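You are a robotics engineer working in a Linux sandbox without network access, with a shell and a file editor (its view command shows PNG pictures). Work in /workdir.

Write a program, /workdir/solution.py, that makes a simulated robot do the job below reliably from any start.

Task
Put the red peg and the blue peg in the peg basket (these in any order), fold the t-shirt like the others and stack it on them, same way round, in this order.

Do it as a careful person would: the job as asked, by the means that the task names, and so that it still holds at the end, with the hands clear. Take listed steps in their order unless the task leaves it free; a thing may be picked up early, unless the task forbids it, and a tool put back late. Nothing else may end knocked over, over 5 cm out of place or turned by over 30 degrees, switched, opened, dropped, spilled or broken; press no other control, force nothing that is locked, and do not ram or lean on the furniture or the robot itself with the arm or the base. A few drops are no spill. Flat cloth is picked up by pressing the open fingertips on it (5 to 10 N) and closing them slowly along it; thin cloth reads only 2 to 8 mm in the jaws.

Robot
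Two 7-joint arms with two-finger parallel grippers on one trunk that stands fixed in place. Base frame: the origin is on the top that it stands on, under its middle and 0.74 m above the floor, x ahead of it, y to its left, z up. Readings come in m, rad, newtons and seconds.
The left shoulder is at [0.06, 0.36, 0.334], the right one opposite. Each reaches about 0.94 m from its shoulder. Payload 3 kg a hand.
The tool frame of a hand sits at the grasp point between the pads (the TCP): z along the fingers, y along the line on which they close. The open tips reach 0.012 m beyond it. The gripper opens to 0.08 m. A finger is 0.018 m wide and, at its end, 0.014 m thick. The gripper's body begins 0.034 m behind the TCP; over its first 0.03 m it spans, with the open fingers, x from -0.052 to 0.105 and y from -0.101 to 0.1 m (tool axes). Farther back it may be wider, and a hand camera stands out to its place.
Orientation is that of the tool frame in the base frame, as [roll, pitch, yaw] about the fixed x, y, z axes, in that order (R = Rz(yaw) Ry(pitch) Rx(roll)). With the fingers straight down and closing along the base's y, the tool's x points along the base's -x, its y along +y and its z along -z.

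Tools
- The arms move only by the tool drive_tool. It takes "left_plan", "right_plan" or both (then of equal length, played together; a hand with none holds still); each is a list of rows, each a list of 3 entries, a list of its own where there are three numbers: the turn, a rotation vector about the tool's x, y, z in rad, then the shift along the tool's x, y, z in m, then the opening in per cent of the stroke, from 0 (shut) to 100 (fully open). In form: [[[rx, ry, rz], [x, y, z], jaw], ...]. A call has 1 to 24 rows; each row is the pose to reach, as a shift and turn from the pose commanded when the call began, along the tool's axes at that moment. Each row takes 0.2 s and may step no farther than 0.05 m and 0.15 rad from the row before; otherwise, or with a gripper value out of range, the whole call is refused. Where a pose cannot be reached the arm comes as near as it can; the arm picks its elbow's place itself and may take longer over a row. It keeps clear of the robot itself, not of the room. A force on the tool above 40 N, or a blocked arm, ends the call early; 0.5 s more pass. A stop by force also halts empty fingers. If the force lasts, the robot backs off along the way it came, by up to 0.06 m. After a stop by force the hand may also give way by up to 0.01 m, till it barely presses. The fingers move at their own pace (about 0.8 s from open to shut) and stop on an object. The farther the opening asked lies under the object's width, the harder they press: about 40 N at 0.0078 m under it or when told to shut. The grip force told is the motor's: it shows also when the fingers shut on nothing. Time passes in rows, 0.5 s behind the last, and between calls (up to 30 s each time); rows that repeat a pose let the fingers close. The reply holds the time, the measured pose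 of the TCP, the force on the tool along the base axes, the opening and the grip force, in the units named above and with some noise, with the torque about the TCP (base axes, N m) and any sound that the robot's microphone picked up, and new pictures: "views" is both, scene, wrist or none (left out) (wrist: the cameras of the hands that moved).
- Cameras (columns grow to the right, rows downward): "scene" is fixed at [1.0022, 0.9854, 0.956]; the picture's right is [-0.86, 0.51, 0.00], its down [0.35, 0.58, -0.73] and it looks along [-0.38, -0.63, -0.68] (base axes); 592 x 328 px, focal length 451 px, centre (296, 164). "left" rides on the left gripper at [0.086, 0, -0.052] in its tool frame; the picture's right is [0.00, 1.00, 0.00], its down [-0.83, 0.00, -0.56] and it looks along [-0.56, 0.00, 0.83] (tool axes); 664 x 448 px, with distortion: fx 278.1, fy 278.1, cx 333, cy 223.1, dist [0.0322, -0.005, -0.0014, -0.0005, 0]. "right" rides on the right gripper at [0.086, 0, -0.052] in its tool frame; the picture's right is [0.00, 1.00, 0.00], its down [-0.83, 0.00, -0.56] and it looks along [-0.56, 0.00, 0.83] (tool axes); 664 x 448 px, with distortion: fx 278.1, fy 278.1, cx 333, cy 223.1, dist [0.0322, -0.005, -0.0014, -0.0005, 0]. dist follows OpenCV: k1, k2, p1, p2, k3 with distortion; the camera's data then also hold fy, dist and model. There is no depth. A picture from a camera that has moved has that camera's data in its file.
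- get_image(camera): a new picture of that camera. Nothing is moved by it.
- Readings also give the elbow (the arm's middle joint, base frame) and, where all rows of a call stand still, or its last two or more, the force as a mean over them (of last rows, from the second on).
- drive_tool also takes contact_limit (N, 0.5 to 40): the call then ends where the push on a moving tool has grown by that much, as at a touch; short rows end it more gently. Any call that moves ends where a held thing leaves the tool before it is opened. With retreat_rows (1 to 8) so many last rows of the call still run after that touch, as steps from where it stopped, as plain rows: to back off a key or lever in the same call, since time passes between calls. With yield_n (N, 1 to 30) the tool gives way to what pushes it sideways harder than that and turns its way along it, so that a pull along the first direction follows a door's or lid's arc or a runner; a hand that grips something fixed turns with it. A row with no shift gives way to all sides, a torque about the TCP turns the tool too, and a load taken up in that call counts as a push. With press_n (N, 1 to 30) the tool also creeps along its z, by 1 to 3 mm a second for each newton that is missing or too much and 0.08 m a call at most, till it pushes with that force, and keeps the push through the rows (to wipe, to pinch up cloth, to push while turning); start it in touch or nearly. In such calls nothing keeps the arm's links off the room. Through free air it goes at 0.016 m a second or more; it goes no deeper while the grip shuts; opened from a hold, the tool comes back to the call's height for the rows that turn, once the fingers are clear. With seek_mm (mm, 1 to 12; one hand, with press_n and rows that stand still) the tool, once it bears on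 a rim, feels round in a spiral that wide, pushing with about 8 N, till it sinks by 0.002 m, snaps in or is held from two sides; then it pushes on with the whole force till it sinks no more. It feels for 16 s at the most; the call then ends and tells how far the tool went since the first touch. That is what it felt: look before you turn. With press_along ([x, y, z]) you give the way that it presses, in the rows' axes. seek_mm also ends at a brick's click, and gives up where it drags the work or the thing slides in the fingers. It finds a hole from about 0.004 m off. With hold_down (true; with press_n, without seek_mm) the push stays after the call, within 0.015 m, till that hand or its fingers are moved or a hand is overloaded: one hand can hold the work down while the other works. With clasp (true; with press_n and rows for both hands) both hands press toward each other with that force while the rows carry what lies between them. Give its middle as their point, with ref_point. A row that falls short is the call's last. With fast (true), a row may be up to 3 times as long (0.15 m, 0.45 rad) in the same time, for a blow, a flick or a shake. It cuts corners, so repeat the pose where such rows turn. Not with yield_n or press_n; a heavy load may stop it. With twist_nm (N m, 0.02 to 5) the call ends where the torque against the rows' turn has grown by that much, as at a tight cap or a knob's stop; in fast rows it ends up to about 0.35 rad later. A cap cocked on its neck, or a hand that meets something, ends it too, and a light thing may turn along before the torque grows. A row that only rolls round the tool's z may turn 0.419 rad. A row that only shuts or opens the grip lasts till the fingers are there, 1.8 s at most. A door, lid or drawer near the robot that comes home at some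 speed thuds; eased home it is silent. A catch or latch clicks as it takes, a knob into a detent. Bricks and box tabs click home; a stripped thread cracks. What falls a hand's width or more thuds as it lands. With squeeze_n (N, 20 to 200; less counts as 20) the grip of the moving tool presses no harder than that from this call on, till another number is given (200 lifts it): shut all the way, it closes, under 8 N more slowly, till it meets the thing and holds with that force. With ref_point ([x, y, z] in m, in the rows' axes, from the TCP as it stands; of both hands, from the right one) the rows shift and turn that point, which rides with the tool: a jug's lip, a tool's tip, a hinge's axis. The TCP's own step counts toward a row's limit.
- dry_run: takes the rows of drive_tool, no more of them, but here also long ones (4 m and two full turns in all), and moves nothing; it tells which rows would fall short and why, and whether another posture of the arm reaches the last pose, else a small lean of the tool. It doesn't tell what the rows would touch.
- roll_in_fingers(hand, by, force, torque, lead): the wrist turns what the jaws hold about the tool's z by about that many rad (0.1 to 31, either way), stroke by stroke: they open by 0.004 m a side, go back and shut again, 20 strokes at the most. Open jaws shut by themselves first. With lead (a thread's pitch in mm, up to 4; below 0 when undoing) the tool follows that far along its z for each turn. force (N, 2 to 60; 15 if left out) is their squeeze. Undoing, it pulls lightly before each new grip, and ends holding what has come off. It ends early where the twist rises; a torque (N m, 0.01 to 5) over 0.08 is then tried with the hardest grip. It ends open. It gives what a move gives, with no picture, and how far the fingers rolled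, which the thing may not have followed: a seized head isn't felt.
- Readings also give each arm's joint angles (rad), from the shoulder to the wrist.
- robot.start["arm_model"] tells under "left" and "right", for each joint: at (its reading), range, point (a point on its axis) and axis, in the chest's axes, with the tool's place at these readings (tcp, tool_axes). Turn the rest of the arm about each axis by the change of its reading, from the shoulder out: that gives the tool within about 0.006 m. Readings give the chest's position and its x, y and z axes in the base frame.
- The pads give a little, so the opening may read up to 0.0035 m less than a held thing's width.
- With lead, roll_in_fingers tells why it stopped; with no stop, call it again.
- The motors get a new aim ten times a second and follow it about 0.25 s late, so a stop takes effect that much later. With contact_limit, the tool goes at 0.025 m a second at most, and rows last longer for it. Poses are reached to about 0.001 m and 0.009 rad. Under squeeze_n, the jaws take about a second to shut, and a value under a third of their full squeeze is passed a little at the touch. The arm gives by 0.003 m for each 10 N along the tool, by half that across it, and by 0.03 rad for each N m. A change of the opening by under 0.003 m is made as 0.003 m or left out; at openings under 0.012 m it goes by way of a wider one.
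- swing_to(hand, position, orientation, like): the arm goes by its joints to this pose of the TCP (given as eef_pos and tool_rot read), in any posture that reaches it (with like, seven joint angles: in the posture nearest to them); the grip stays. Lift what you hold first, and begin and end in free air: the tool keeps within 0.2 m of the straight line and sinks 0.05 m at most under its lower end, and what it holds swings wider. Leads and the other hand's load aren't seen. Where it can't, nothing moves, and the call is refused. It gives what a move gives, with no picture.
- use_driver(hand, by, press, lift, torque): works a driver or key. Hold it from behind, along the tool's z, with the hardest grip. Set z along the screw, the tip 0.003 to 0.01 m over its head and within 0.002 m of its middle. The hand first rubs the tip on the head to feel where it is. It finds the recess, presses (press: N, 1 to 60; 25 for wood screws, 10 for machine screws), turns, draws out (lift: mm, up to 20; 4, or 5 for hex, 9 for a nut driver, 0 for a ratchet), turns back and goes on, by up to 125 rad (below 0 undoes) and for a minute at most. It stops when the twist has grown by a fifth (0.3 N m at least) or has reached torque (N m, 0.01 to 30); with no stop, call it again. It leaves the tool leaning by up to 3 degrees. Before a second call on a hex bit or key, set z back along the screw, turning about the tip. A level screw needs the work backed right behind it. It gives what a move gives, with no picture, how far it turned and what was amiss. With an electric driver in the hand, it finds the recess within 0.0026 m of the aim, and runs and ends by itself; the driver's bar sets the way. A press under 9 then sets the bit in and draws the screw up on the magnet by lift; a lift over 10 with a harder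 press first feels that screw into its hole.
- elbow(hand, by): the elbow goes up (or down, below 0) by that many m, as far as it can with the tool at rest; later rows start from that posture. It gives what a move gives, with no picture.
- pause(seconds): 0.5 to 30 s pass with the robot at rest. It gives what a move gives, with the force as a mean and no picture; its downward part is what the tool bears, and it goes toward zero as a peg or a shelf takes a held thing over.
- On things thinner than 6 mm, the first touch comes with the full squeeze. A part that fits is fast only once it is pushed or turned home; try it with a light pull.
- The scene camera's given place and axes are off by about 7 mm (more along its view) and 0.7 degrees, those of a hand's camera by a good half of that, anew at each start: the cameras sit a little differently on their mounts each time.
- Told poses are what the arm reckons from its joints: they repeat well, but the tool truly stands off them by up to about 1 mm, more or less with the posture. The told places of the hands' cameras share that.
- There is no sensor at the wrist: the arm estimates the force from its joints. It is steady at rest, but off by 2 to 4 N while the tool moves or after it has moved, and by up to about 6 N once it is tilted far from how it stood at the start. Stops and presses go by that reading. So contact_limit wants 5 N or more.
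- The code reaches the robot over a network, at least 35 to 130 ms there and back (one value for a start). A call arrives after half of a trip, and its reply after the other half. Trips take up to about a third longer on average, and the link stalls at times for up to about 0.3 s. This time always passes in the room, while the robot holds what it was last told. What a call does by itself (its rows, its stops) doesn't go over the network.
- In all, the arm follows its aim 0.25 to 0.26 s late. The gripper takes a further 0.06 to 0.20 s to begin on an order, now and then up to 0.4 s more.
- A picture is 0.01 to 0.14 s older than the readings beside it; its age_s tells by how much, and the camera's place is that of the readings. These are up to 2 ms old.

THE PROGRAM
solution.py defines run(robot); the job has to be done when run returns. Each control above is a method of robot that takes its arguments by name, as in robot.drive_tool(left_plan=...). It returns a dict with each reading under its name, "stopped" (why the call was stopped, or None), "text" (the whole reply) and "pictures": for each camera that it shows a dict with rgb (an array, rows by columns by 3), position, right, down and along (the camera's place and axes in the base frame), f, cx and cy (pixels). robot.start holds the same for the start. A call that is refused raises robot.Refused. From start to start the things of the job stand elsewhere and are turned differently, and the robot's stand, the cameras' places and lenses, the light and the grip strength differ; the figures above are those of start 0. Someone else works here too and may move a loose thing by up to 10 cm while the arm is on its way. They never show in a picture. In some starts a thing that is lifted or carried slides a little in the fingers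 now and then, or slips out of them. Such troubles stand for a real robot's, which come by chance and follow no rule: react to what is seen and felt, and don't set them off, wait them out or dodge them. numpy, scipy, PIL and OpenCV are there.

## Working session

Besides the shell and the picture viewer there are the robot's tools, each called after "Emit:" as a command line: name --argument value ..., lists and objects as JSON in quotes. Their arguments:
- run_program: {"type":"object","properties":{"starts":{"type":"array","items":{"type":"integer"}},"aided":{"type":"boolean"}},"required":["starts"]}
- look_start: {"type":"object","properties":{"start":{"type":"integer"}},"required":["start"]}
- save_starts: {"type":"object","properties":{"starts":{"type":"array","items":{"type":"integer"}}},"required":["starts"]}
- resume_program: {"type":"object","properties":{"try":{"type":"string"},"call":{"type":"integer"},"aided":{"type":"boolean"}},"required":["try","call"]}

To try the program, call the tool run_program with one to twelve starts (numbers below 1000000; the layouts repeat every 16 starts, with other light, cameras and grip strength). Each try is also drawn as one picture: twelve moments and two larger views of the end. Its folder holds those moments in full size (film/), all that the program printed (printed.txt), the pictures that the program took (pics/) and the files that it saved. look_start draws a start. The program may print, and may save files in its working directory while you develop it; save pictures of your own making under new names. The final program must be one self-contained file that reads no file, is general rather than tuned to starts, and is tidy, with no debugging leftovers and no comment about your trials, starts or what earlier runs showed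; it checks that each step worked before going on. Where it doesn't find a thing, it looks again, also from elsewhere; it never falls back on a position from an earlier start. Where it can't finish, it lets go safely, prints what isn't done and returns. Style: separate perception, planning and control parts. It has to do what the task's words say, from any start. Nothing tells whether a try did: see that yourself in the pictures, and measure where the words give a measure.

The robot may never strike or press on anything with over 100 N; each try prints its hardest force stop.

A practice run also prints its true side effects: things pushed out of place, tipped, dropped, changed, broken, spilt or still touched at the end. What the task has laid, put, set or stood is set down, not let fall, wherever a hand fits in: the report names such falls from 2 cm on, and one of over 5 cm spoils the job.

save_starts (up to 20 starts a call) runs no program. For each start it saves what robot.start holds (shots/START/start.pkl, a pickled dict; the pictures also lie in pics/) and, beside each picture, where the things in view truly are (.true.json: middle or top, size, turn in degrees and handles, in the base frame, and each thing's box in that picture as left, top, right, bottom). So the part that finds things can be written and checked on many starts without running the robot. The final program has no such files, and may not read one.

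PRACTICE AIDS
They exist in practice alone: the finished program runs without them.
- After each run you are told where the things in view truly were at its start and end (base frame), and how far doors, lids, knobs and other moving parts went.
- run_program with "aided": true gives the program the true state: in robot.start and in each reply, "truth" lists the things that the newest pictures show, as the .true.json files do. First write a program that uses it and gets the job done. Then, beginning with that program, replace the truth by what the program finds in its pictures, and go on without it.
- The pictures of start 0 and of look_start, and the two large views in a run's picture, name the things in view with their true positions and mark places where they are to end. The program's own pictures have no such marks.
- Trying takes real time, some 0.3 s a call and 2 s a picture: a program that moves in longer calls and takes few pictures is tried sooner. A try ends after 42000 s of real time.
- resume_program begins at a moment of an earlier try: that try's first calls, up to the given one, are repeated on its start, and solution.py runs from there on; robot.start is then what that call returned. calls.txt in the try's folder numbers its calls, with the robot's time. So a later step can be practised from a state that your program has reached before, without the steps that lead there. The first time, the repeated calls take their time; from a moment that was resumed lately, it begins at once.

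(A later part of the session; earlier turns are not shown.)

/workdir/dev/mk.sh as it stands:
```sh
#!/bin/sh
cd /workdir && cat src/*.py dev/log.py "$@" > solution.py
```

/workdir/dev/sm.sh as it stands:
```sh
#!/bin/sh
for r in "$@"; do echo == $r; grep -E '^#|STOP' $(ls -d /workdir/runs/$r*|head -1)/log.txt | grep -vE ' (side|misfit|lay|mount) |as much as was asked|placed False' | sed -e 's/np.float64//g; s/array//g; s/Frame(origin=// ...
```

```bash
cd /workdir; sh dev/mk.sh; wc -l solution.py src/*.py; python3 -c "import ast;ast.parse(open('solution.py').read())"
```

```text
  1546 solution.py
    93 src/a_geometry.py
   366 src/b_perception.py
   429 src/c_planning.py
   188 src/d_control.py
   443 src/e_job.py
  3065 total
```

Emit:
run_program --starts '[91,93,99,95]'

```text
start 91: the program ran to its end; ended at 751 s after 330 calls; force stops 2, the hardest at 51 N; side effects: none; picture: runs/059_start91/film.png
truly, at the start (base frame, m): red peg middle [0.762, 0.33, 0.018], turned 55.0 degrees; peg basket top [0.654, 0.427, 0.015], turned -120.0 degrees; blue peg middle [0.792, 0.382, 0.018], turned 64.0 degrees; yellow t-shirt middle [0.473, 0.121, 0.035], its own corners (two of the hem, then the upper outer ends) [[0.419, 0.181, 0.002], [0.486, 0.141, 0.001], [0.415, 0.04, 0.001], [0.482, 0.216, 0.003]], the middle of its top edge [0.5, 0.019, 0.002], 17% lying open; folded yellow t-shirt middle [0.275, -0.106, 0.041], turned 24.0 degrees; peg basket middle [0.654, 0.427, 0.033], turned -120.0 degrees; folded yellow t-shirt middle [0.266, -0.101, 0.02], turned 22.0 degrees; shirt board middle [0.27, -0.103, 0.005], turned 23.0 degrees; peg board middle [0.712, 0.393, 0.005], turned 60.0 degrees
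truly, at the end (base frame, m): red peg middle [0.664, 0.443, 0.023], turned 54.0 degrees; peg basket top [0.656, 0.435, 0.015], turned -122.0 degrees; blue peg middle [0.65, 0.425, 0.023], turned 52.0 degrees; yellow t-shirt middle [0.468, 0.251, 0.006], its own corners (two of the hem, then the upper outer ends) [[0.41, -0.039, 0.002], [0.213, 0.152, 0.014], [0.532, 0.36, 0.011], [0.625, 0.254, 0.001]], the middle of its top edge [0.597, 0.417, 0.013], 77% lying open
setback: the left hand holds nothing
setback: the shirt could not be spread out
Not done: the t-shirt does not lie neatly folded on the pile.

start 93: the program ran to its end; ended at 747 s after 341 calls; force stops 0; side effects: none; picture: runs/059_start93/film.png
truly, at the start (base frame, m): red peg middle [0.781, 0.283, 0.018], turned 33.0 degrees; peg basket top [0.717, 0.414, 0.015], turned -142.0 degrees; blue peg middle [0.828, 0.32, 0.018], turned 42.0 degrees; yellow t-shirt middle [0.446, 0.119, 0.035], its own corners (two of the hem, then the upper outer ends) [[0.5, 0.059, 0.002], [0.434, 0.1, 0.001], [0.504, 0.201, 0.001], [0.438, 0.025, 0.003]], the middle of its top edge [0.419, 0.221, 0.002], 17% lying open; peg basket middle [0.717, 0.414, 0.033], turned -142.0 degrees
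truly, at the end (base frame, m): red peg middle [0.722, 0.426, 0.023], turned 32.0 degrees; peg basket top [0.713, 0.42, 0.015], turned -146.0 degrees; blue peg middle [0.705, 0.414, 0.023], turned 33.0 degrees; yellow t-shirt middle [0.254, -0.119, 0.065], its own corners (two of the hem, then the upper outer ends) [[0.136, -0.019, 0.062], [0.223, 0.012, 0.068], [0.326, -0.13, 0.072], [0.228, -0.062, 0.063]], the middle of its top edge [0.221, -0.015, 0.069], 27% lying open

start 99: the program ran to its end; ended at 769 s after 334 calls; force stops 0; side effects: none; picture: runs/059_start99/film.png
truly, at the start (base frame, m): red peg middle [0.767, 0.295, 0.018], turned 53.0 degrees; peg basket top [0.663, 0.398, 0.015], turned -123.0 degrees; blue peg middle [0.8, 0.346, 0.018], turned 62.0 degrees; yellow t-shirt middle [0.473, 0.121, 0.035], its own corners (two of the hem, then the upper outer ends) [[0.419, 0.181, 0.002], [0.486, 0.141, 0.001], [0.415, 0.04, 0.001], [0.482, 0.216, 0.003]], the middle of its top edge [0.5, 0.019, 0.002], 17% lying open; peg basket middle [0.663, 0.398, 0.033], turned -123.0 degrees; peg board middle [0.72, 0.361, 0.005], turned 57.0 degrees; folded yellow t-shirt middle [0.209, -0.16, 0.041], turned 22.0 degrees; folded yellow t-shirt middle [0.199, -0.156, 0.02], turned 19.0 degrees
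truly, at the end (base frame, m): red peg middle [0.672, 0.409, 0.023], turned 57.0 degrees; peg basket top [0.664, 0.399, 0.015], turned -123.0 degrees; blue peg middle [0.658, 0.39, 0.023], turned 55.0 degrees; yellow t-shirt middle [0.21, -0.164, 0.068], its own corners (two of the hem, then the upper outer ends) [[0.13, -0.06, 0.06], [0.247, -0.058, 0.065], [0.232, -0.118, 0.079], [0.166, -0.151, 0.067]], the middle of its top edge [0.181, -0.052, 0.055], 26% lying open
setback: the left hand holds nothing

start 95: the program ran to its end; ended at 595 s after 269 calls; force stops 0; side effects: none; picture: runs/059_start95/film.png
truly, at the start (base frame, m): red peg middle [0.785, 0.344, 0.018], turned 52.0 degrees; peg basket top [0.682, 0.448, 0.015], turned -124.0 degrees; blue peg middle [0.818, 0.393, 0.018], turned 61.0 degrees; yellow t-shirt middle [0.473, 0.121, 0.035], its own corners (two of the hem, then the upper outer ends) [[0.419, 0.181, 0.002], [0.486, 0.141, 0.001], [0.415, 0.04, 0.001], [0.482, 0.215, 0.003]], the middle of its top edge [0.5, 0.019, 0.002], 17% lying open; peg basket middle [0.682, 0.448, 0.033], turned -124.0 degrees; peg board middle [0.739, 0.41, 0.005], turned 56.0 degrees
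truly, at the end (base frame, m): red peg middle [0.688, 0.458, 0.023], turned 54.0 degrees; peg basket top [0.682, 0.45, 0.015], turned -124.0 degrees; blue peg middle [0.676, 0.441, 0.023], turned 53.0 degrees; yellow t-shirt middle [0.206, -0.172, 0.066], its own corners (two of the hem, then the upper outer ends) [[0.083, -0.142, 0.063], [0.118, -0.095, 0.059], [0.245, -0.113, 0.062], [0.16, -0.165, 0.071]], the middle of its top edge [0.105, -0.112, 0.064], 26% lying open
```

```bash
cd /workdir; sh dev/sm.sh 059_start91 059_start93 059_start99 059_start95 2>&1 | cut -c1-220 | head -120; python3 dev/fin.py 059_start93 059_start99 059_start95
```

```text
== 059_start91
14 Room(pile=([ 0.11408973, -0.26843486]), angle=(1.1902905281471003)), basket=([ 0.7636618 , -0.16154949]));44 None 0 0 0;50 heap 0 0 0;61 line 1 0 0;73 diagonal 1 0 0;85 sleeves 1 0 0;97 line 2 0 0;107 line 3 0 0;118 l
== 059_start93
13 Room(pile=([ 0.10205867, -0.25431765]), angle=(1.2793397107805156)), basket=([ 0.79774273, -0.21207568]));43 None 0 0 0;49 heap 0 0 0;60 line 1 0 0;71 line 2 0 0;83 diagonal 2 0 0;96 sleeves 2 0 0;107 line 3 0 0;119 d
== 059_start99
13 Room(pile=([ 0.03544071, -0.25722032]), angle=(1.1071509665515977)), basket=([ 0.749554  , -0.18773655]));43 None 0 0 0;49 heap 0 0 0;60 line 1 0 0;73 diagonal 1 0 0;85 sleeves 1 0 0;96 line 2 0 0;108 diagonal 2 0 0;1
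== 059_start95
13 Room(pile=([ 0.01399843, -0.25786713]), angle=(1.8313987734868666)), basket=([ 0.79886235, -0.16567953]));46 None 0 0 0;52 heap 0 0 0;63 line 1 0 0;74 line 2 0 0;86 diagonal 2 0 0;98 sleeves 2 0 0;111 hem 2 1 0;124 he
15
```

View /workdir/view/a.png

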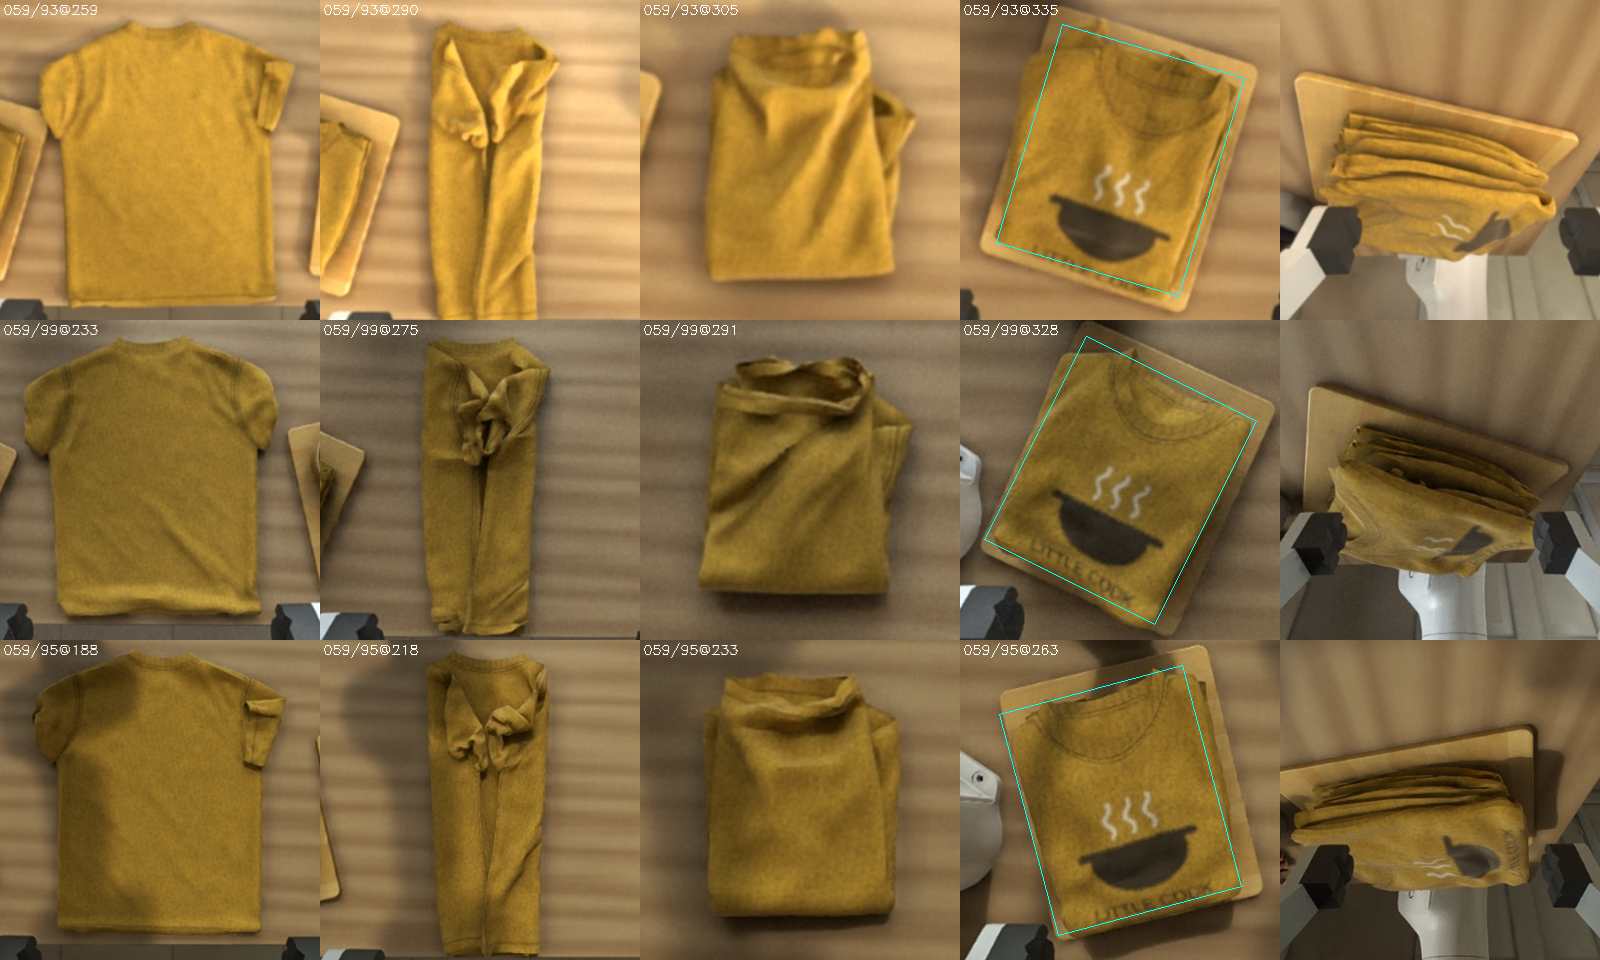

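```bash
cd /workdir; sh dev/sm.sh 059_start91 059_start93 059_start99 059_start95 2>&1 | cut -c1-2500
```

```text
== 059_start91
14 Room(pile=([ 0.11408973, -0.26843486]), angle=(1.1902905281471003)), basket=([ 0.7636618 , -0.16154949]));44 None 0 0 0;50 heap 0 0 0;61 line 1 0 0;73 diagonal 1 0 0;85 sleeves 1 0 0;97 line 2 0 0;107 line 3 0 0;118 line 4 0 0;131 diagonal 4 0 0;143 sleeves 4 0 0;156 diagonal 4 0 0;169 sleeves 4 0 0;182 hem 4 1 0;182 un 0.009 up True;188 setback the left hand holds nothing;194 hem 4 1 1;194 un 0.009 up True;198 drive_tool t=419.2 STOP stopped in row 1 (left hand): the force on the tool passed its limit at 51 N (the ;206 page 4 0 0;216 line 5 0 0;229 diagonal 5 0 0;241 sleeves 5 0 0;254 diagonal 5 0 0;267 sleeves 5 0 0;278 line 6 0 0;290 diagonal 6 0 0;302 sleeves 6 0 0;314 diagonal 6 0 0;320 drive_tool t=723.8 STOP stopped in row 1 (left hand): the force on the tool passed its limit at 49 N (the ;324 setback the shirt could not be spread out;
== 059_start93
13 Room(pile=([ 0.10205867, -0.25431765]), angle=(1.2793397107805156)), basket=([ 0.79774273, -0.21207568]));43 None 0 0 0;49 heap 0 0 0;60 line 1 0 0;71 line 2 0 0;83 diagonal 2 0 0;96 sleeves 2 0 0;107 line 3 0 0;119 diagonal 3 0 0;132 sleeves 3 0 0;146 diagonal 3 0 0;158 sleeves 3 0 0;170 diagonal 3 0 0;183 sleeves 3 0 0;196 hem 3 1 0;196 un 0.009 up True;208 page 3 0 0;208 un 0.183;221 hem 3 1 0;221 un 0.018;234 hem 3 2 0;234 un 0.017;246 sleeves 3 2 0;259 hem 3 3 0;259 un 0.006;259 flat;259 edges [0.175, 0.176, 0.212];270 edges [0.083, 0.088, 0.081];278 slid ([ 0.39096621, -0.46733928]), angle=(1.5778937875699595));278 edges [0.173, 0.173, 0.201];290 edges [0.087, 0.093, 0.103];299 swing 0.023 -0.0;305 bundle;305 size 0.252 0.199 0.182 -0.05;316 askew;316 size 0.245 0.201 0.184 0.07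;335 stacked [-0.01   0.008] [0.006 0.009 0.019 0.006];337 stacked [-0.01   0.008] [0.006 0.009 0.019 0.006];
== 059_start99
13 Room(pile=([ 0.03544071, -0.25722032]), angle=(1.1071509665515977)), basket=([ 0.749554  , -0.18773655]));43 None 0 0 0;49 heap 0 0 0;60 line 1 0 0;73 diagonal 1 0 0;85 sleeves 1 0 0;96 line 2 0 0;108 diagonal 2 0 0;120 sleeves 2 0 0;132 diagonal 2 0 0;144 diagonal 2 0 0;157 sleeves 2 0 0;169 diagonal 2 0 0;181 sleeves 2 0 0;194 hem 2 1 0;194 un 0.017;207 hem 2 2 0;207 un 0.018;220 sleeves 2 2 0;233 hem 2 3 0;233 un 0.006;233 flat;233 edges [0.168, 0.175, 0.218];244 edges [0.082, 0.092, 0.089];252 slid ([ 0.38247863, -0.45013631]), angle=(1.5645347374899075));252 edges [0.172, 0.172, 0.215];258 setback the left hand holds nothing;263 edges [0.175, 0.178, 0.217];275 edges [0.083, 0.09, 0.094];284 swing 0.007 0.016;291 bundle;291 size 0.24 0.197 0.18 -0.07;302 askew;302 size 0.231 0.199 0.181 0.11;328 stacked [0.004 0.007] [0.009 0.004 0.009 0.007];330 stacked [0.004 0.007] [0.009 0.004 0.009 0.007];
== 059_start95
13 Room(pile=([ 0.01399843, -0.25786713]), angle=(1.8313987734868666)), basket=([ 0.79886235, -0.16567953]));46 None 0 0 0;52 heap 0 0 0;63 line 1 0 0;74 line 2 0 0;86 diagonal 2 0 0;98 sleeves 2 0 0;111 hem 2 1 0;124 hem 2 2 0;124 un 0.006 up True;137 page 2 0 0;150 hem 2 1 0;150 un 0.018;163 hem 2 2 0;163 un 0.016;175 sleeves 2 2 0;188 hem 2 3 0;188 un 0.008;188 flat;188 edges [0.171, 0.171, 0.213];199 edges [0.075, 0.085, 0.093];207 slid ([ 0.39750818, -0.44682724]), angle=(1.58882359706294));207 edges [0.172, 0.172, 0.201];218 edges [0.087, 0.096, 0.105];227 swing -0.007 0.006;233 bundle;233 size 0.246 0.194 0.182 -0.02;244 askew;244 size 0.234 0.196 0.185 0.12;263 stacked [-0.003  0.005] [ 0.011  0.002 -0.003  0.014];265 stacked [-0.003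  0.005] [ 0.011  0.002 -0.003  0.014];
```

```bash
cd /workdir; cat src/e_job.py
```

```text
# ======================================================================================
# The job
# ======================================================================================

PEG_COLOURS = ("red", "blue")
SLACKS = (0.0, 0.002, 0.005, 0.03)
SLACKS = (0.03,)  #DEV


def survey_room(arms):
    """Find the pile and the basket, and learn from them how the camera sits on its mount."""
    arms.go_home()
    pictures = [arms.picture()]
    pile_picture = look_for_pile(arms)[0]
    pictures += [arms.look_from(view) for view in TURNED_VIEWS + TRAY_VIEWS[:1]]
    baskets = [(picture, find_basket(picture)) for picture in pictures]
    sightings = [[(picture, at(place, BASKET_RIM)) for picture, place in baskets if place is not None]]
    for colour in PEG_COLOURS:
        pegs = [(picture, find_peg(picture, colour)) for picture in pictures]
        sightings.append([(picture, at(peg.place, PEG_MIDDLE)) for picture, peg in pegs if peg])
    arms.mount = fit_mount(sightings)
    log('mount', arms.mount.round(4).tolist(), [len(s) for s in sightings])  #DEV
    return Room(find_pile(remounted(pile_picture, arms.mount)) or look_for_pile(arms)[1], look_for_basket(arms)[1])


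def look_for(arms, name, find, views):
    """The first picture from these views that shows a thing, and what was found in it."""
    for view in views:
        picture = arms.look_from(view.but(jaw=0.0) if arms.holds("left") else view)
        found = find(picture)
        if found is not None:
            return picture, found
    raise Setback(f"the {name} is nowhere to be seen")


def look_for_pile(arms):
    return look_for(arms, "pile", find_pile, PILE_VIEWS)


def look_for_basket(arms):
    return look_for(arms, "basket", find_basket, TRAY_VIEWS)


def let_go(arms, room):
    """Lower whatever the hands hold onto the free part of the table, and open them."""
    holding = [hand for hand in HANDS if arms.holds(hand)]
    for hand in reversed(HANDS):
        with contextlib.suppress(Setback):
            pose = arms.pose(hand)
            if holding[:1] == [hand] and pose.point[2] > 0.06:
                place = np.clip(pose.place, vec(room.middle - 0.04, -0.3), vec(room.middle + 0.08, -0.18))
                yaw = easy_yaw(hand, place)
                arms.move({hand: [pose.above(0.14), reaching(hand, at(place, max(pose.point[2], 0.14)), yaw),
                                  reaching(hand, at(place, 0.09), yaw)]})
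                arms.touch_down(hand, reaching(hand, at(place, 0.025), yaw))
        with contextlib.suppress(Setback):
            if arms.jaw[hand] < 0.03:
                arms.grip([hand], 0.04)
            if hand == "right" and "left" in holding:
                arms.move({hand: [arms.pose(hand).above(0.2), RIGHT_REST]})


def recover(arms, room, setback):
    print("setback:", str(setback)[:120])
    log('setback', setback)  #DEV
    let_go(arms, room)


def look_at_shirt(arms, room):
    """The shirt's outline, seen with the hands out of the way; notes on the way what has been moved."""
    arms.go_home()
    picture = arms.picture()
    basket, pile = find_basket(picture), find_pile(picture)
    if basket is not None:
        room.basket = basket
    if pile is not None and norm(pile.origin - room.pile.origin) > 0.03:
        room.pile = pile
    shirt = find_shirt(picture, room.pile, room.basket)
    return shirt or look_for(arms, "shirt", lambda seen: find_shirt(seen, room.pile, room.basket), SHIRT_VIEWS)[1]


class PegWork:
    """Puts the pegs in the basket with the left hand."""

    GRIP_HEIGHT, CARRY_HEIGHT = 0.027, 0.083

    def __init__(self, arms, room):
        self.arms, self.room = arms, room

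    def do(self):
        """Returns the colours of the pegs that are not in the basket in the end."""
        missing, misses = list(PEG_COLOURS), 0
        for _ in range(9):
            try:
                picture, self.room.basket = look_for_basket(self.arms)
                missing = [colour for colour in PEG_COLOURS if not peg_lies_in(picture, colour, self.room.basket)]
                if not missing:
                    break
                others = [find_peg(picture, colour) for colour in PEG_COLOURS if colour not in missing]
                self.pick(missing[misses // 2 % len(missing)], picture)
                self.set_in_basket([peg for peg in others if peg])
            except Setback as setback:
                misses += 1
                recover(self.arms, self.room, setback)
        return missing

    def pose_at(self, peg, z, jaw):
        return self.room.peg_grip(peg).at_height(z).but(jaw=jaw)

    def pick(self, colour, picture):
        arms = self.arms
        peg = find_peg(picture, colour)
        for _ in range(3):
            peg = peg or look_for(arms, colour + " peg", lambda seen: find_peg(seen, colour), TRAY_VIEWS)[1]
            hover = self.pose_at(peg, 0.1, 0.045)
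            arms.move({"left": [hover]})
            peg = find_peg(arms.picture(), colour)
            if peg and norm(peg.place - hover.place) < 0.012:
                break
        else:
            raise Setback(f"the {colour} peg does not lie still")
        arms.move({"left": [self.pose_at(peg, 0.045, 0.04)]}, step=0.025)
        arms.touch_down("left", self.pose_at(peg, 0.012, 0.04))
        grip = self.pose_at(peg, min(arms.pose("left").point[2] + 0.005, self.GRIP_HEIGHT), 0.04)
        arms.play({"left": [grip, grip, grip.but(jaw=0.0)]})
        if not 0.006 < arms.opening("left") < 0.028:
            raise Setback(f"the {colour} peg is not in the jaws")
        arms.carry({"left": [arms.pose("left").at_height(self.CARRY_HEIGHT)]}, step=0.025)

    def set_in_basket(self, others):
        arms, room = self.arms, self.room
        axis = others[0].axis if others else arms.pose("left").yaw
        side = perp(direction(axis))
        if others and (others[0].place - room.basket) @ side > 0:
            side = -side
        for _ in range(3):
            above = self.pose_at(Peg(room.basket + 0.012 * side, axis), self.CARRY_HEIGHT, 0.0)
            arms.carry({"left": [above]}, step=0.035)
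            seen = find_basket(arms.picture(), least_score=0.25)
            if seen is not None and norm(seen - room.basket) < 0.007:
                break
            aim, room.basket = room.basket, look_for_basket(arms)[1]
            if norm(room.basket - aim) < 0.005:
                arms.carry({"left": [above]})
                break
        else:
            raise Setback("the basket does not stand still")
        low = above.at_height(0.044 if others else 0.037)
        if not arms.touch_down("left", low) and arms.pose("left").point[2] > 0.056:
            arms.move({"left": [above]})
            raise Setback("the peg met something on its way into the basket")
        arms.grip(["left"], arms.opening("left") + 0.01)
        arms.move({"left": [arms.pose("left").at_height(0.12)]}, step=0.025)


class Spreading:
    """Gets the shirt to lie flat on its face, with the hem along the table's front edge.

    Hung from any point and drawn out, a shirt ends in a hem corner or a sleeve. Hung from that, it
    ends in the corner diagonally opposite. Held by this diagonal its lowest flap is the other
    sleeve, held by both sleeves it shows a clean hem, and held by the hem it falls open.
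    """

    def __init__(self, arms, room):
        self.arms, self.room = arms, room
        self.last_lay, self.held = None, None
        self.lines = self.hem_lays = self.misses = 0

    def do(self):
        """Returns the flat shirt's outline and the frame of its hem."""
        for _ in range(24):
            try:
                shirt = look_at_shirt(self.arms, self.room)
                log('look', self.last_lay, self.lines, self.hem_lays, self.misses)  #DEV
                hem = find_hem(shirt, in_front=self.last_lay == "page")
                if hem and self.lies_ready(shirt, hem):
                    return shirt, hem
                self.lay_anew(shirt, hem)
                self.misses = 0
            except Setback as setback:
                self.misses += 1
                recover(self.arms, self.room, setback)
        raise Setback("the shirt could not be spread out")

    def in_place(self, hem):
        return norm(hem.origin - vec(self.room.middle, HEM_LINE)) < 0.035 and abs(hem.angle - np.pi / 2) < 0.12

    def lies_ready(self, shirt, hem):
        log('placed', self.in_place(hem), hem, 'uneven', round(unevenness(shirt, hem), 3), 'up', faces_up(shirt, hem))  #DEV
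        return self.in_place(hem) and not faces_up(shirt, hem) and unevenness(shirt, hem) < 0.009 + 0.003 * self.hem_lays

    def lay_anew(self, shirt, hem):
        """Make the most advanced of the lays that the shirt's state and the arms' reach allow."""
        room, bite = self.room, 0.018 + 0.008 * min(self.misses, 2)
        if self.misses < 2:
            if hem and self.last_lay == "hem" and self.in_place(hem):
                if faces_up(shirt, hem):
                    return self.turn_over(shirt, hem)
                cuffs = [side_point(shirt, hem, side, "cuff") for side in (1, -1)]
                grips = self.hem_lays in (2, 4) and room.tip_grips(shirt, cuffs, bite)
                if grips:
                    return self.lay_by_tips(grips, "sleeves")
            grips = hem and self.hem_lays < 5 and room.hem_grips(shirt, hem)
            if grips:
                return self.lay_by_hem(grips)
            grips = self.last_lay == "diagonal" and room.tip_grips(shirt, flap_corners(shirt, self.held), bite)
            if grips:
                return self.lay_by_tips(grips, "sleeves")
            if self.last_lay not in (None, "heap") and self.hem_lays < 5:
                for tips in shirt.tip_pairs():
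                    grips = norm(np.subtract(*tips)) > 0.48 - 0.012 * self.lines and room.tip_grips(shirt, tips, bite)
                    if grips:
                        return self.lay_by_tips(grips, "diagonal")
        ends = [tip for pair in shirt.tip_pairs() for tip in sorted(pair, key=sum, reverse=self.misses % 4 > 1)]
        grip = next(filter(None, (room.tip_grip("left", shirt, tip, bite) for tip in ends)), None)
        if grip is None or self.misses % 5 == 4 or (self.last_lay is None and shirt.length() < 0.32):
            return self.lay_heap(shirt)
        self.take({"left": grip})
        self.draw_out(LONG_LAY, "line")
        self.lines, self.hem_lays = self.lines + 1, 0

    def take(self, grips):
        self.arms.pinch(grips)
        self.last_lay = None

    def lay_heap(self, shirt):
        arms = self.arms
        grip = self.room.pinch_pose("left", shirt.thickest_place(), vec(1, 0), 0.06)
        if grip is None:
            raise Setback("the shirt is out of reach")
        arms.move({"left": [grip.at_height(0.2), grip.at_height(0.075)]})
        arms.grip(["left"], 0.0)
        if arms.opening("left") < 0.002:
            arms.grip(["left"], grip.jaw)
            arms.touch_down("left", grip)
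            arms.grip(["left"], 0.0)
        arms.check_hold(["left"])
        self.draw_out(SHORT_LAY, "heap")

    def take_off_pile(self):
        """Draw a badly laid shirt off the pile, unless it lies on the table for the most part."""
        arms, room = self.arms, self.room
        arms.go_home()
        loose = find_shirt(arms.picture(), room.pile, room.basket)
        if loose and loose.area > 0.03:
            return
        for place in room.pile.place(vec(-0.06, 0.02, -0.09), vec(0.05, 0.06, 0.02)):
            grip = Pose(at(place, PILE_TOP + 0.013), -np.pi / 2, jaw=0.05)
            arms.move({"left": [grip.at_height(0.16), grip.at_height(0.1)]})
            arms.touch_down("left", grip)
            arms.grip(["left"], 0.0)
            if arms.holds("left"):
                arms.carry({"left": [grip.but(jaw=0.0).shifted((0.05, 0), 0.15)]})
                return self.draw_out(SHORT_LAY, "heap")

    def draw_out(self, points, name):
        """Let the shirt hang from the left hand and lay it in a line, its lowest corner at the end."""
        arms = self.arms
        arms.carry({"left": [arms.pose("left").at_height(0.25)] + [reaching("left", point, -1.2) for point in points]})
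        arms.grip(["left"], 0.06)
        self.last_lay = name

    def lay_by_tips(self, grips, name):
        """Hang the shirt between both hands and lay it down toward the robot."""
        self.take(grips)
        (u0, v0), angle, span = line_of(grips)
        u = max(self.room.middle, 0.23 + span / 2)
        paths = carry_line(grips, [(u0, v0, 0.25, angle), (u, -0.3, 0.44, 0), (u, -0.37, 0.42, 0), (u, -0.37, 0.35, 0),
                                   (u, -0.06, 0.07, 0), (u, -0.03, 0.03, 0)])
        self.arms.carry(paths)
        self.arms.grip(HANDS, 0.05)
        self.last_lay, self.held = name, [path[-1].place for path in paths.values()]

    def lay_by_hem(self, grips):
        """Hang the shirt by its hem and lay it down toward the front edge."""
        self.take(grips)
        self.hem_lays += 1
        for paths in hem_lay(self.room, grips):
            self.arms.carry(paths)
        self.arms.sweep_off(dict.fromkeys(HANDS, vec(0, -0.03)))
        self.last_lay = "hem"

    def turn_over(self, shirt, hem):
        grips = seam_grips(self.room, shirt, hem)
        self.take(grips)
        self.arms.carry(page_turn(self.room, grips))
        self.arms.grip(HANDS, 0.03)
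        self.last_lay, self.hem_lays = "page", 0


class Folding:
    """Folds the flat shirt: both sides in, then the hem up to the collar."""

    def __init__(self, arms, room):
        self.arms, self.room = arms, room

    def do(self, shirt, hem):
        self.fold_side(shirt, hem, -1)
        shirt, hem = self.draw_near(hem)
        self.fold_in_half(self.fold_side(shirt, hem, 1), hem)

    def draw_near(self, hem):
        """Slide the shirt toward the right arm; returns its outline and the frame of its hem afterwards."""
        paths = side_slide(self.room, hem)
        if paths:
            self.arms.slide(paths, 6)
        shirt = look_at_shirt(self.arms, self.room)
        log('slid', follow_hem(shirt, hem))  #DEV
        return shirt, follow_hem(shirt, hem)

    def lay_over(self, grips, travels, rise, height):
        count = int(max(map(norm, travels.values())) / 0.035) + 3
        self.arms.carry({hand: [within_reach(hand, pose) for pose in fold_arc(grip, travels[hand], rise, height, count)]
                         for hand, grip in grips.items()})
        self.arms.grip(grips, 0.016)

    def fold_side(self, shirt, hem, side):
        """Fold in the far (+1) or the near (-1) side; what springs back or slips is folded again."""
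        for _ in range(5):
            edges = side_edges(shirt, hem, side)
            log('edges', edges.round(3).tolist())  #DEV
            loose = [part for part, edge in (("cuff", edges[2]), ("corner", edges[0])) if edge > 0.118]
            if not loose:
                break
            try:
                grips, travels = side_fold(self.room, shirt, hem, side, loose)
                self.arms.pinch(grips)
                self.lay_over(grips, travels, RISE, 0.026)
            except Setback as setback:
                recover(self.arms, self.room, setback)
            shirt = look_at_shirt(self.arms, self.room)
        if np.abs(side_edges(shirt, hem, side) - FOLDED_WIDTH / 2).max() > 0.03:
            raise Setback("a side is not folded where it should be")
        return shirt

    def fold_in_half(self, strip, hem):
        """Draw the strip toward the front edge and lay its hem on the chest, which may have swung aside by then."""
        arms = self.arms
        grips, travels = half_fold(strip, hem)
        before = chest_offset(arms.scene_picture(), hem)
        arms.pinch(grips)
        drawn = {hand: Pose(at(grip.place - DRAW * hem.along, 0.024), grip.yaw, grip.lean - 0.08 * hem.along, 0.0) for hand, grip in grips.items()}
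        arms.carry({hand: [within_reach(hand, pose)] for hand, pose in drawn.items()}, step=0.025)
        tee(arms, 'drawn')  #DEV
        swing = chest_offset(arms.scene_picture(), hem, DRAW) - before
        log('swing', round(before, 3), round(swing, 3))  #DEV
        if abs(swing) < 0.04:
            travels = {hand: travel + swing * hem.across for hand, travel in travels.items()}
        self.lay_over(drawn, travels, 0.72, 0.036)
        tee(arms, 'halved')  #DEV


class Stacking:
    """Turns the folded shirt round, lifts it by its fold and lays it face up on the pile."""

    def __init__(self, arms, room):
        self.arms, self.room = arms, room
        self.reached_pile = False

    def do(self, slack):
        """Returns by how much the shirt is out of place on the pile."""
        arms, room = self.arms, self.room
        self.turn_round(*self.look_at_bundle(np.pi / 2, slack))
        arms.go_home()
        room.pile = look_for_pile(arms)[1]
        self.lay_on_pile(*self.look_at_bundle(PICKUP.angle, slack))
        above = viewpoint(np.maximum(room.pile.origin, vec(0.09, -1)), 0.44)
        stack = look_for(arms, "shirt's front", find_stack, [above] + PILE_VIEWS)[1]
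        misplacement(stack, room.pile)  #DEV
        arms.look_from(Pose(at(room.pile.origin + vec(0.2, -0.03), 0.16), -np.pi, 0.2 * direction(np.pi)))  #DEV
        return misplacement(stack, room.pile)

    def look_at_bundle(self, collar_heading, slack):
        bundle = look_at_shirt(self.arms, self.room)
        log('bundle' if collar_heading > 0 else 'askew')  #DEV
        if misfolding(bundle, direction(collar_heading)) > 0.025 + slack:
            raise Setback("the bundle is not of the others' size")
        return bundle, end_of(bundle, direction(collar_heading))[0]

    def turn_round(self, bundle, frame):
        self.arms.slide(spin(frame, bundle.extent(frame, -0.05, 0.05)[1]), 8)
        tee(self.arms, 'turned')  #DEV

    def lay_on_pile(self, bundle, frame):
        arms, pile = self.arms, self.room.pile
        grips = fold_grips(pile, frame, np.ptp(bundle.sides(frame, 0.03, 0.07)))
        lift, *legs = way_to_pile(pile, grips, frame.along)
        arms.pinch(grips)
        arms.carry(paths_through(lift), step=0.027)
        arms.raise_elbow("left")
        self.reached_pile = True
        for leg in legs:
            arms.carry(paths_through(leg + leg[-1:]), step=0.027)
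            tee(self.arms)  #DEV
        arms.grip(HANDS, 0.022)
        arms.move({hand: [arms.pose(hand).shifted(-0.015 * pile.along, 0.05)] for hand in HANDS}, step=0.02)
        arms.go_home()


def fold_and_stack(arms, room):
    """Tells whether the shirt lies neatly on the pile; one that does not is shaken out and folded anew."""
    stacking = Stacking(arms, room)
    for slack in SLACKS:
        try:
            spreading = Spreading(arms, room)
            if stacking.reached_pile:
                spreading.take_off_pile()
            shirt, hem = spreading.do()
            log('flat')  #DEV
            stacking = Stacking(arms, room)
            Folding(arms, room).do(shirt, hem)
            if stacking.do(slack) < min(0.02 + slack, 0.025):
                return True
            print("setback: the shirt does not lie square on the pile")
        except Setback as setback:
            recover(arms, room, setback)
    return False


def run(robot):
    arms = Arms(robot)
    for _ in range(2):
        try:
            room = survey_room(arms)
            break
        except Setback as setback:
            print("setback:", setback)
    else:
        print("Not done: the pegs are not in the basket and the t-shirt is not folded.")
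        return
    log(room)  #DEV
    pegs = PegWork(arms, room)
    pegs.do()
    stacked = fold_and_stack(arms, room)
    with contextlib.suppress(Setback):
        arms.go_home()
    missing = pegs.do()
    with contextlib.suppress(Setback):
        arms.go_home()
    for colour in missing:
        print(f"Not done: the {colour} peg is not in the basket.")
    if not stacked:
        print("Not done: the t-shirt does not lie neatly folded on the pile.")
```

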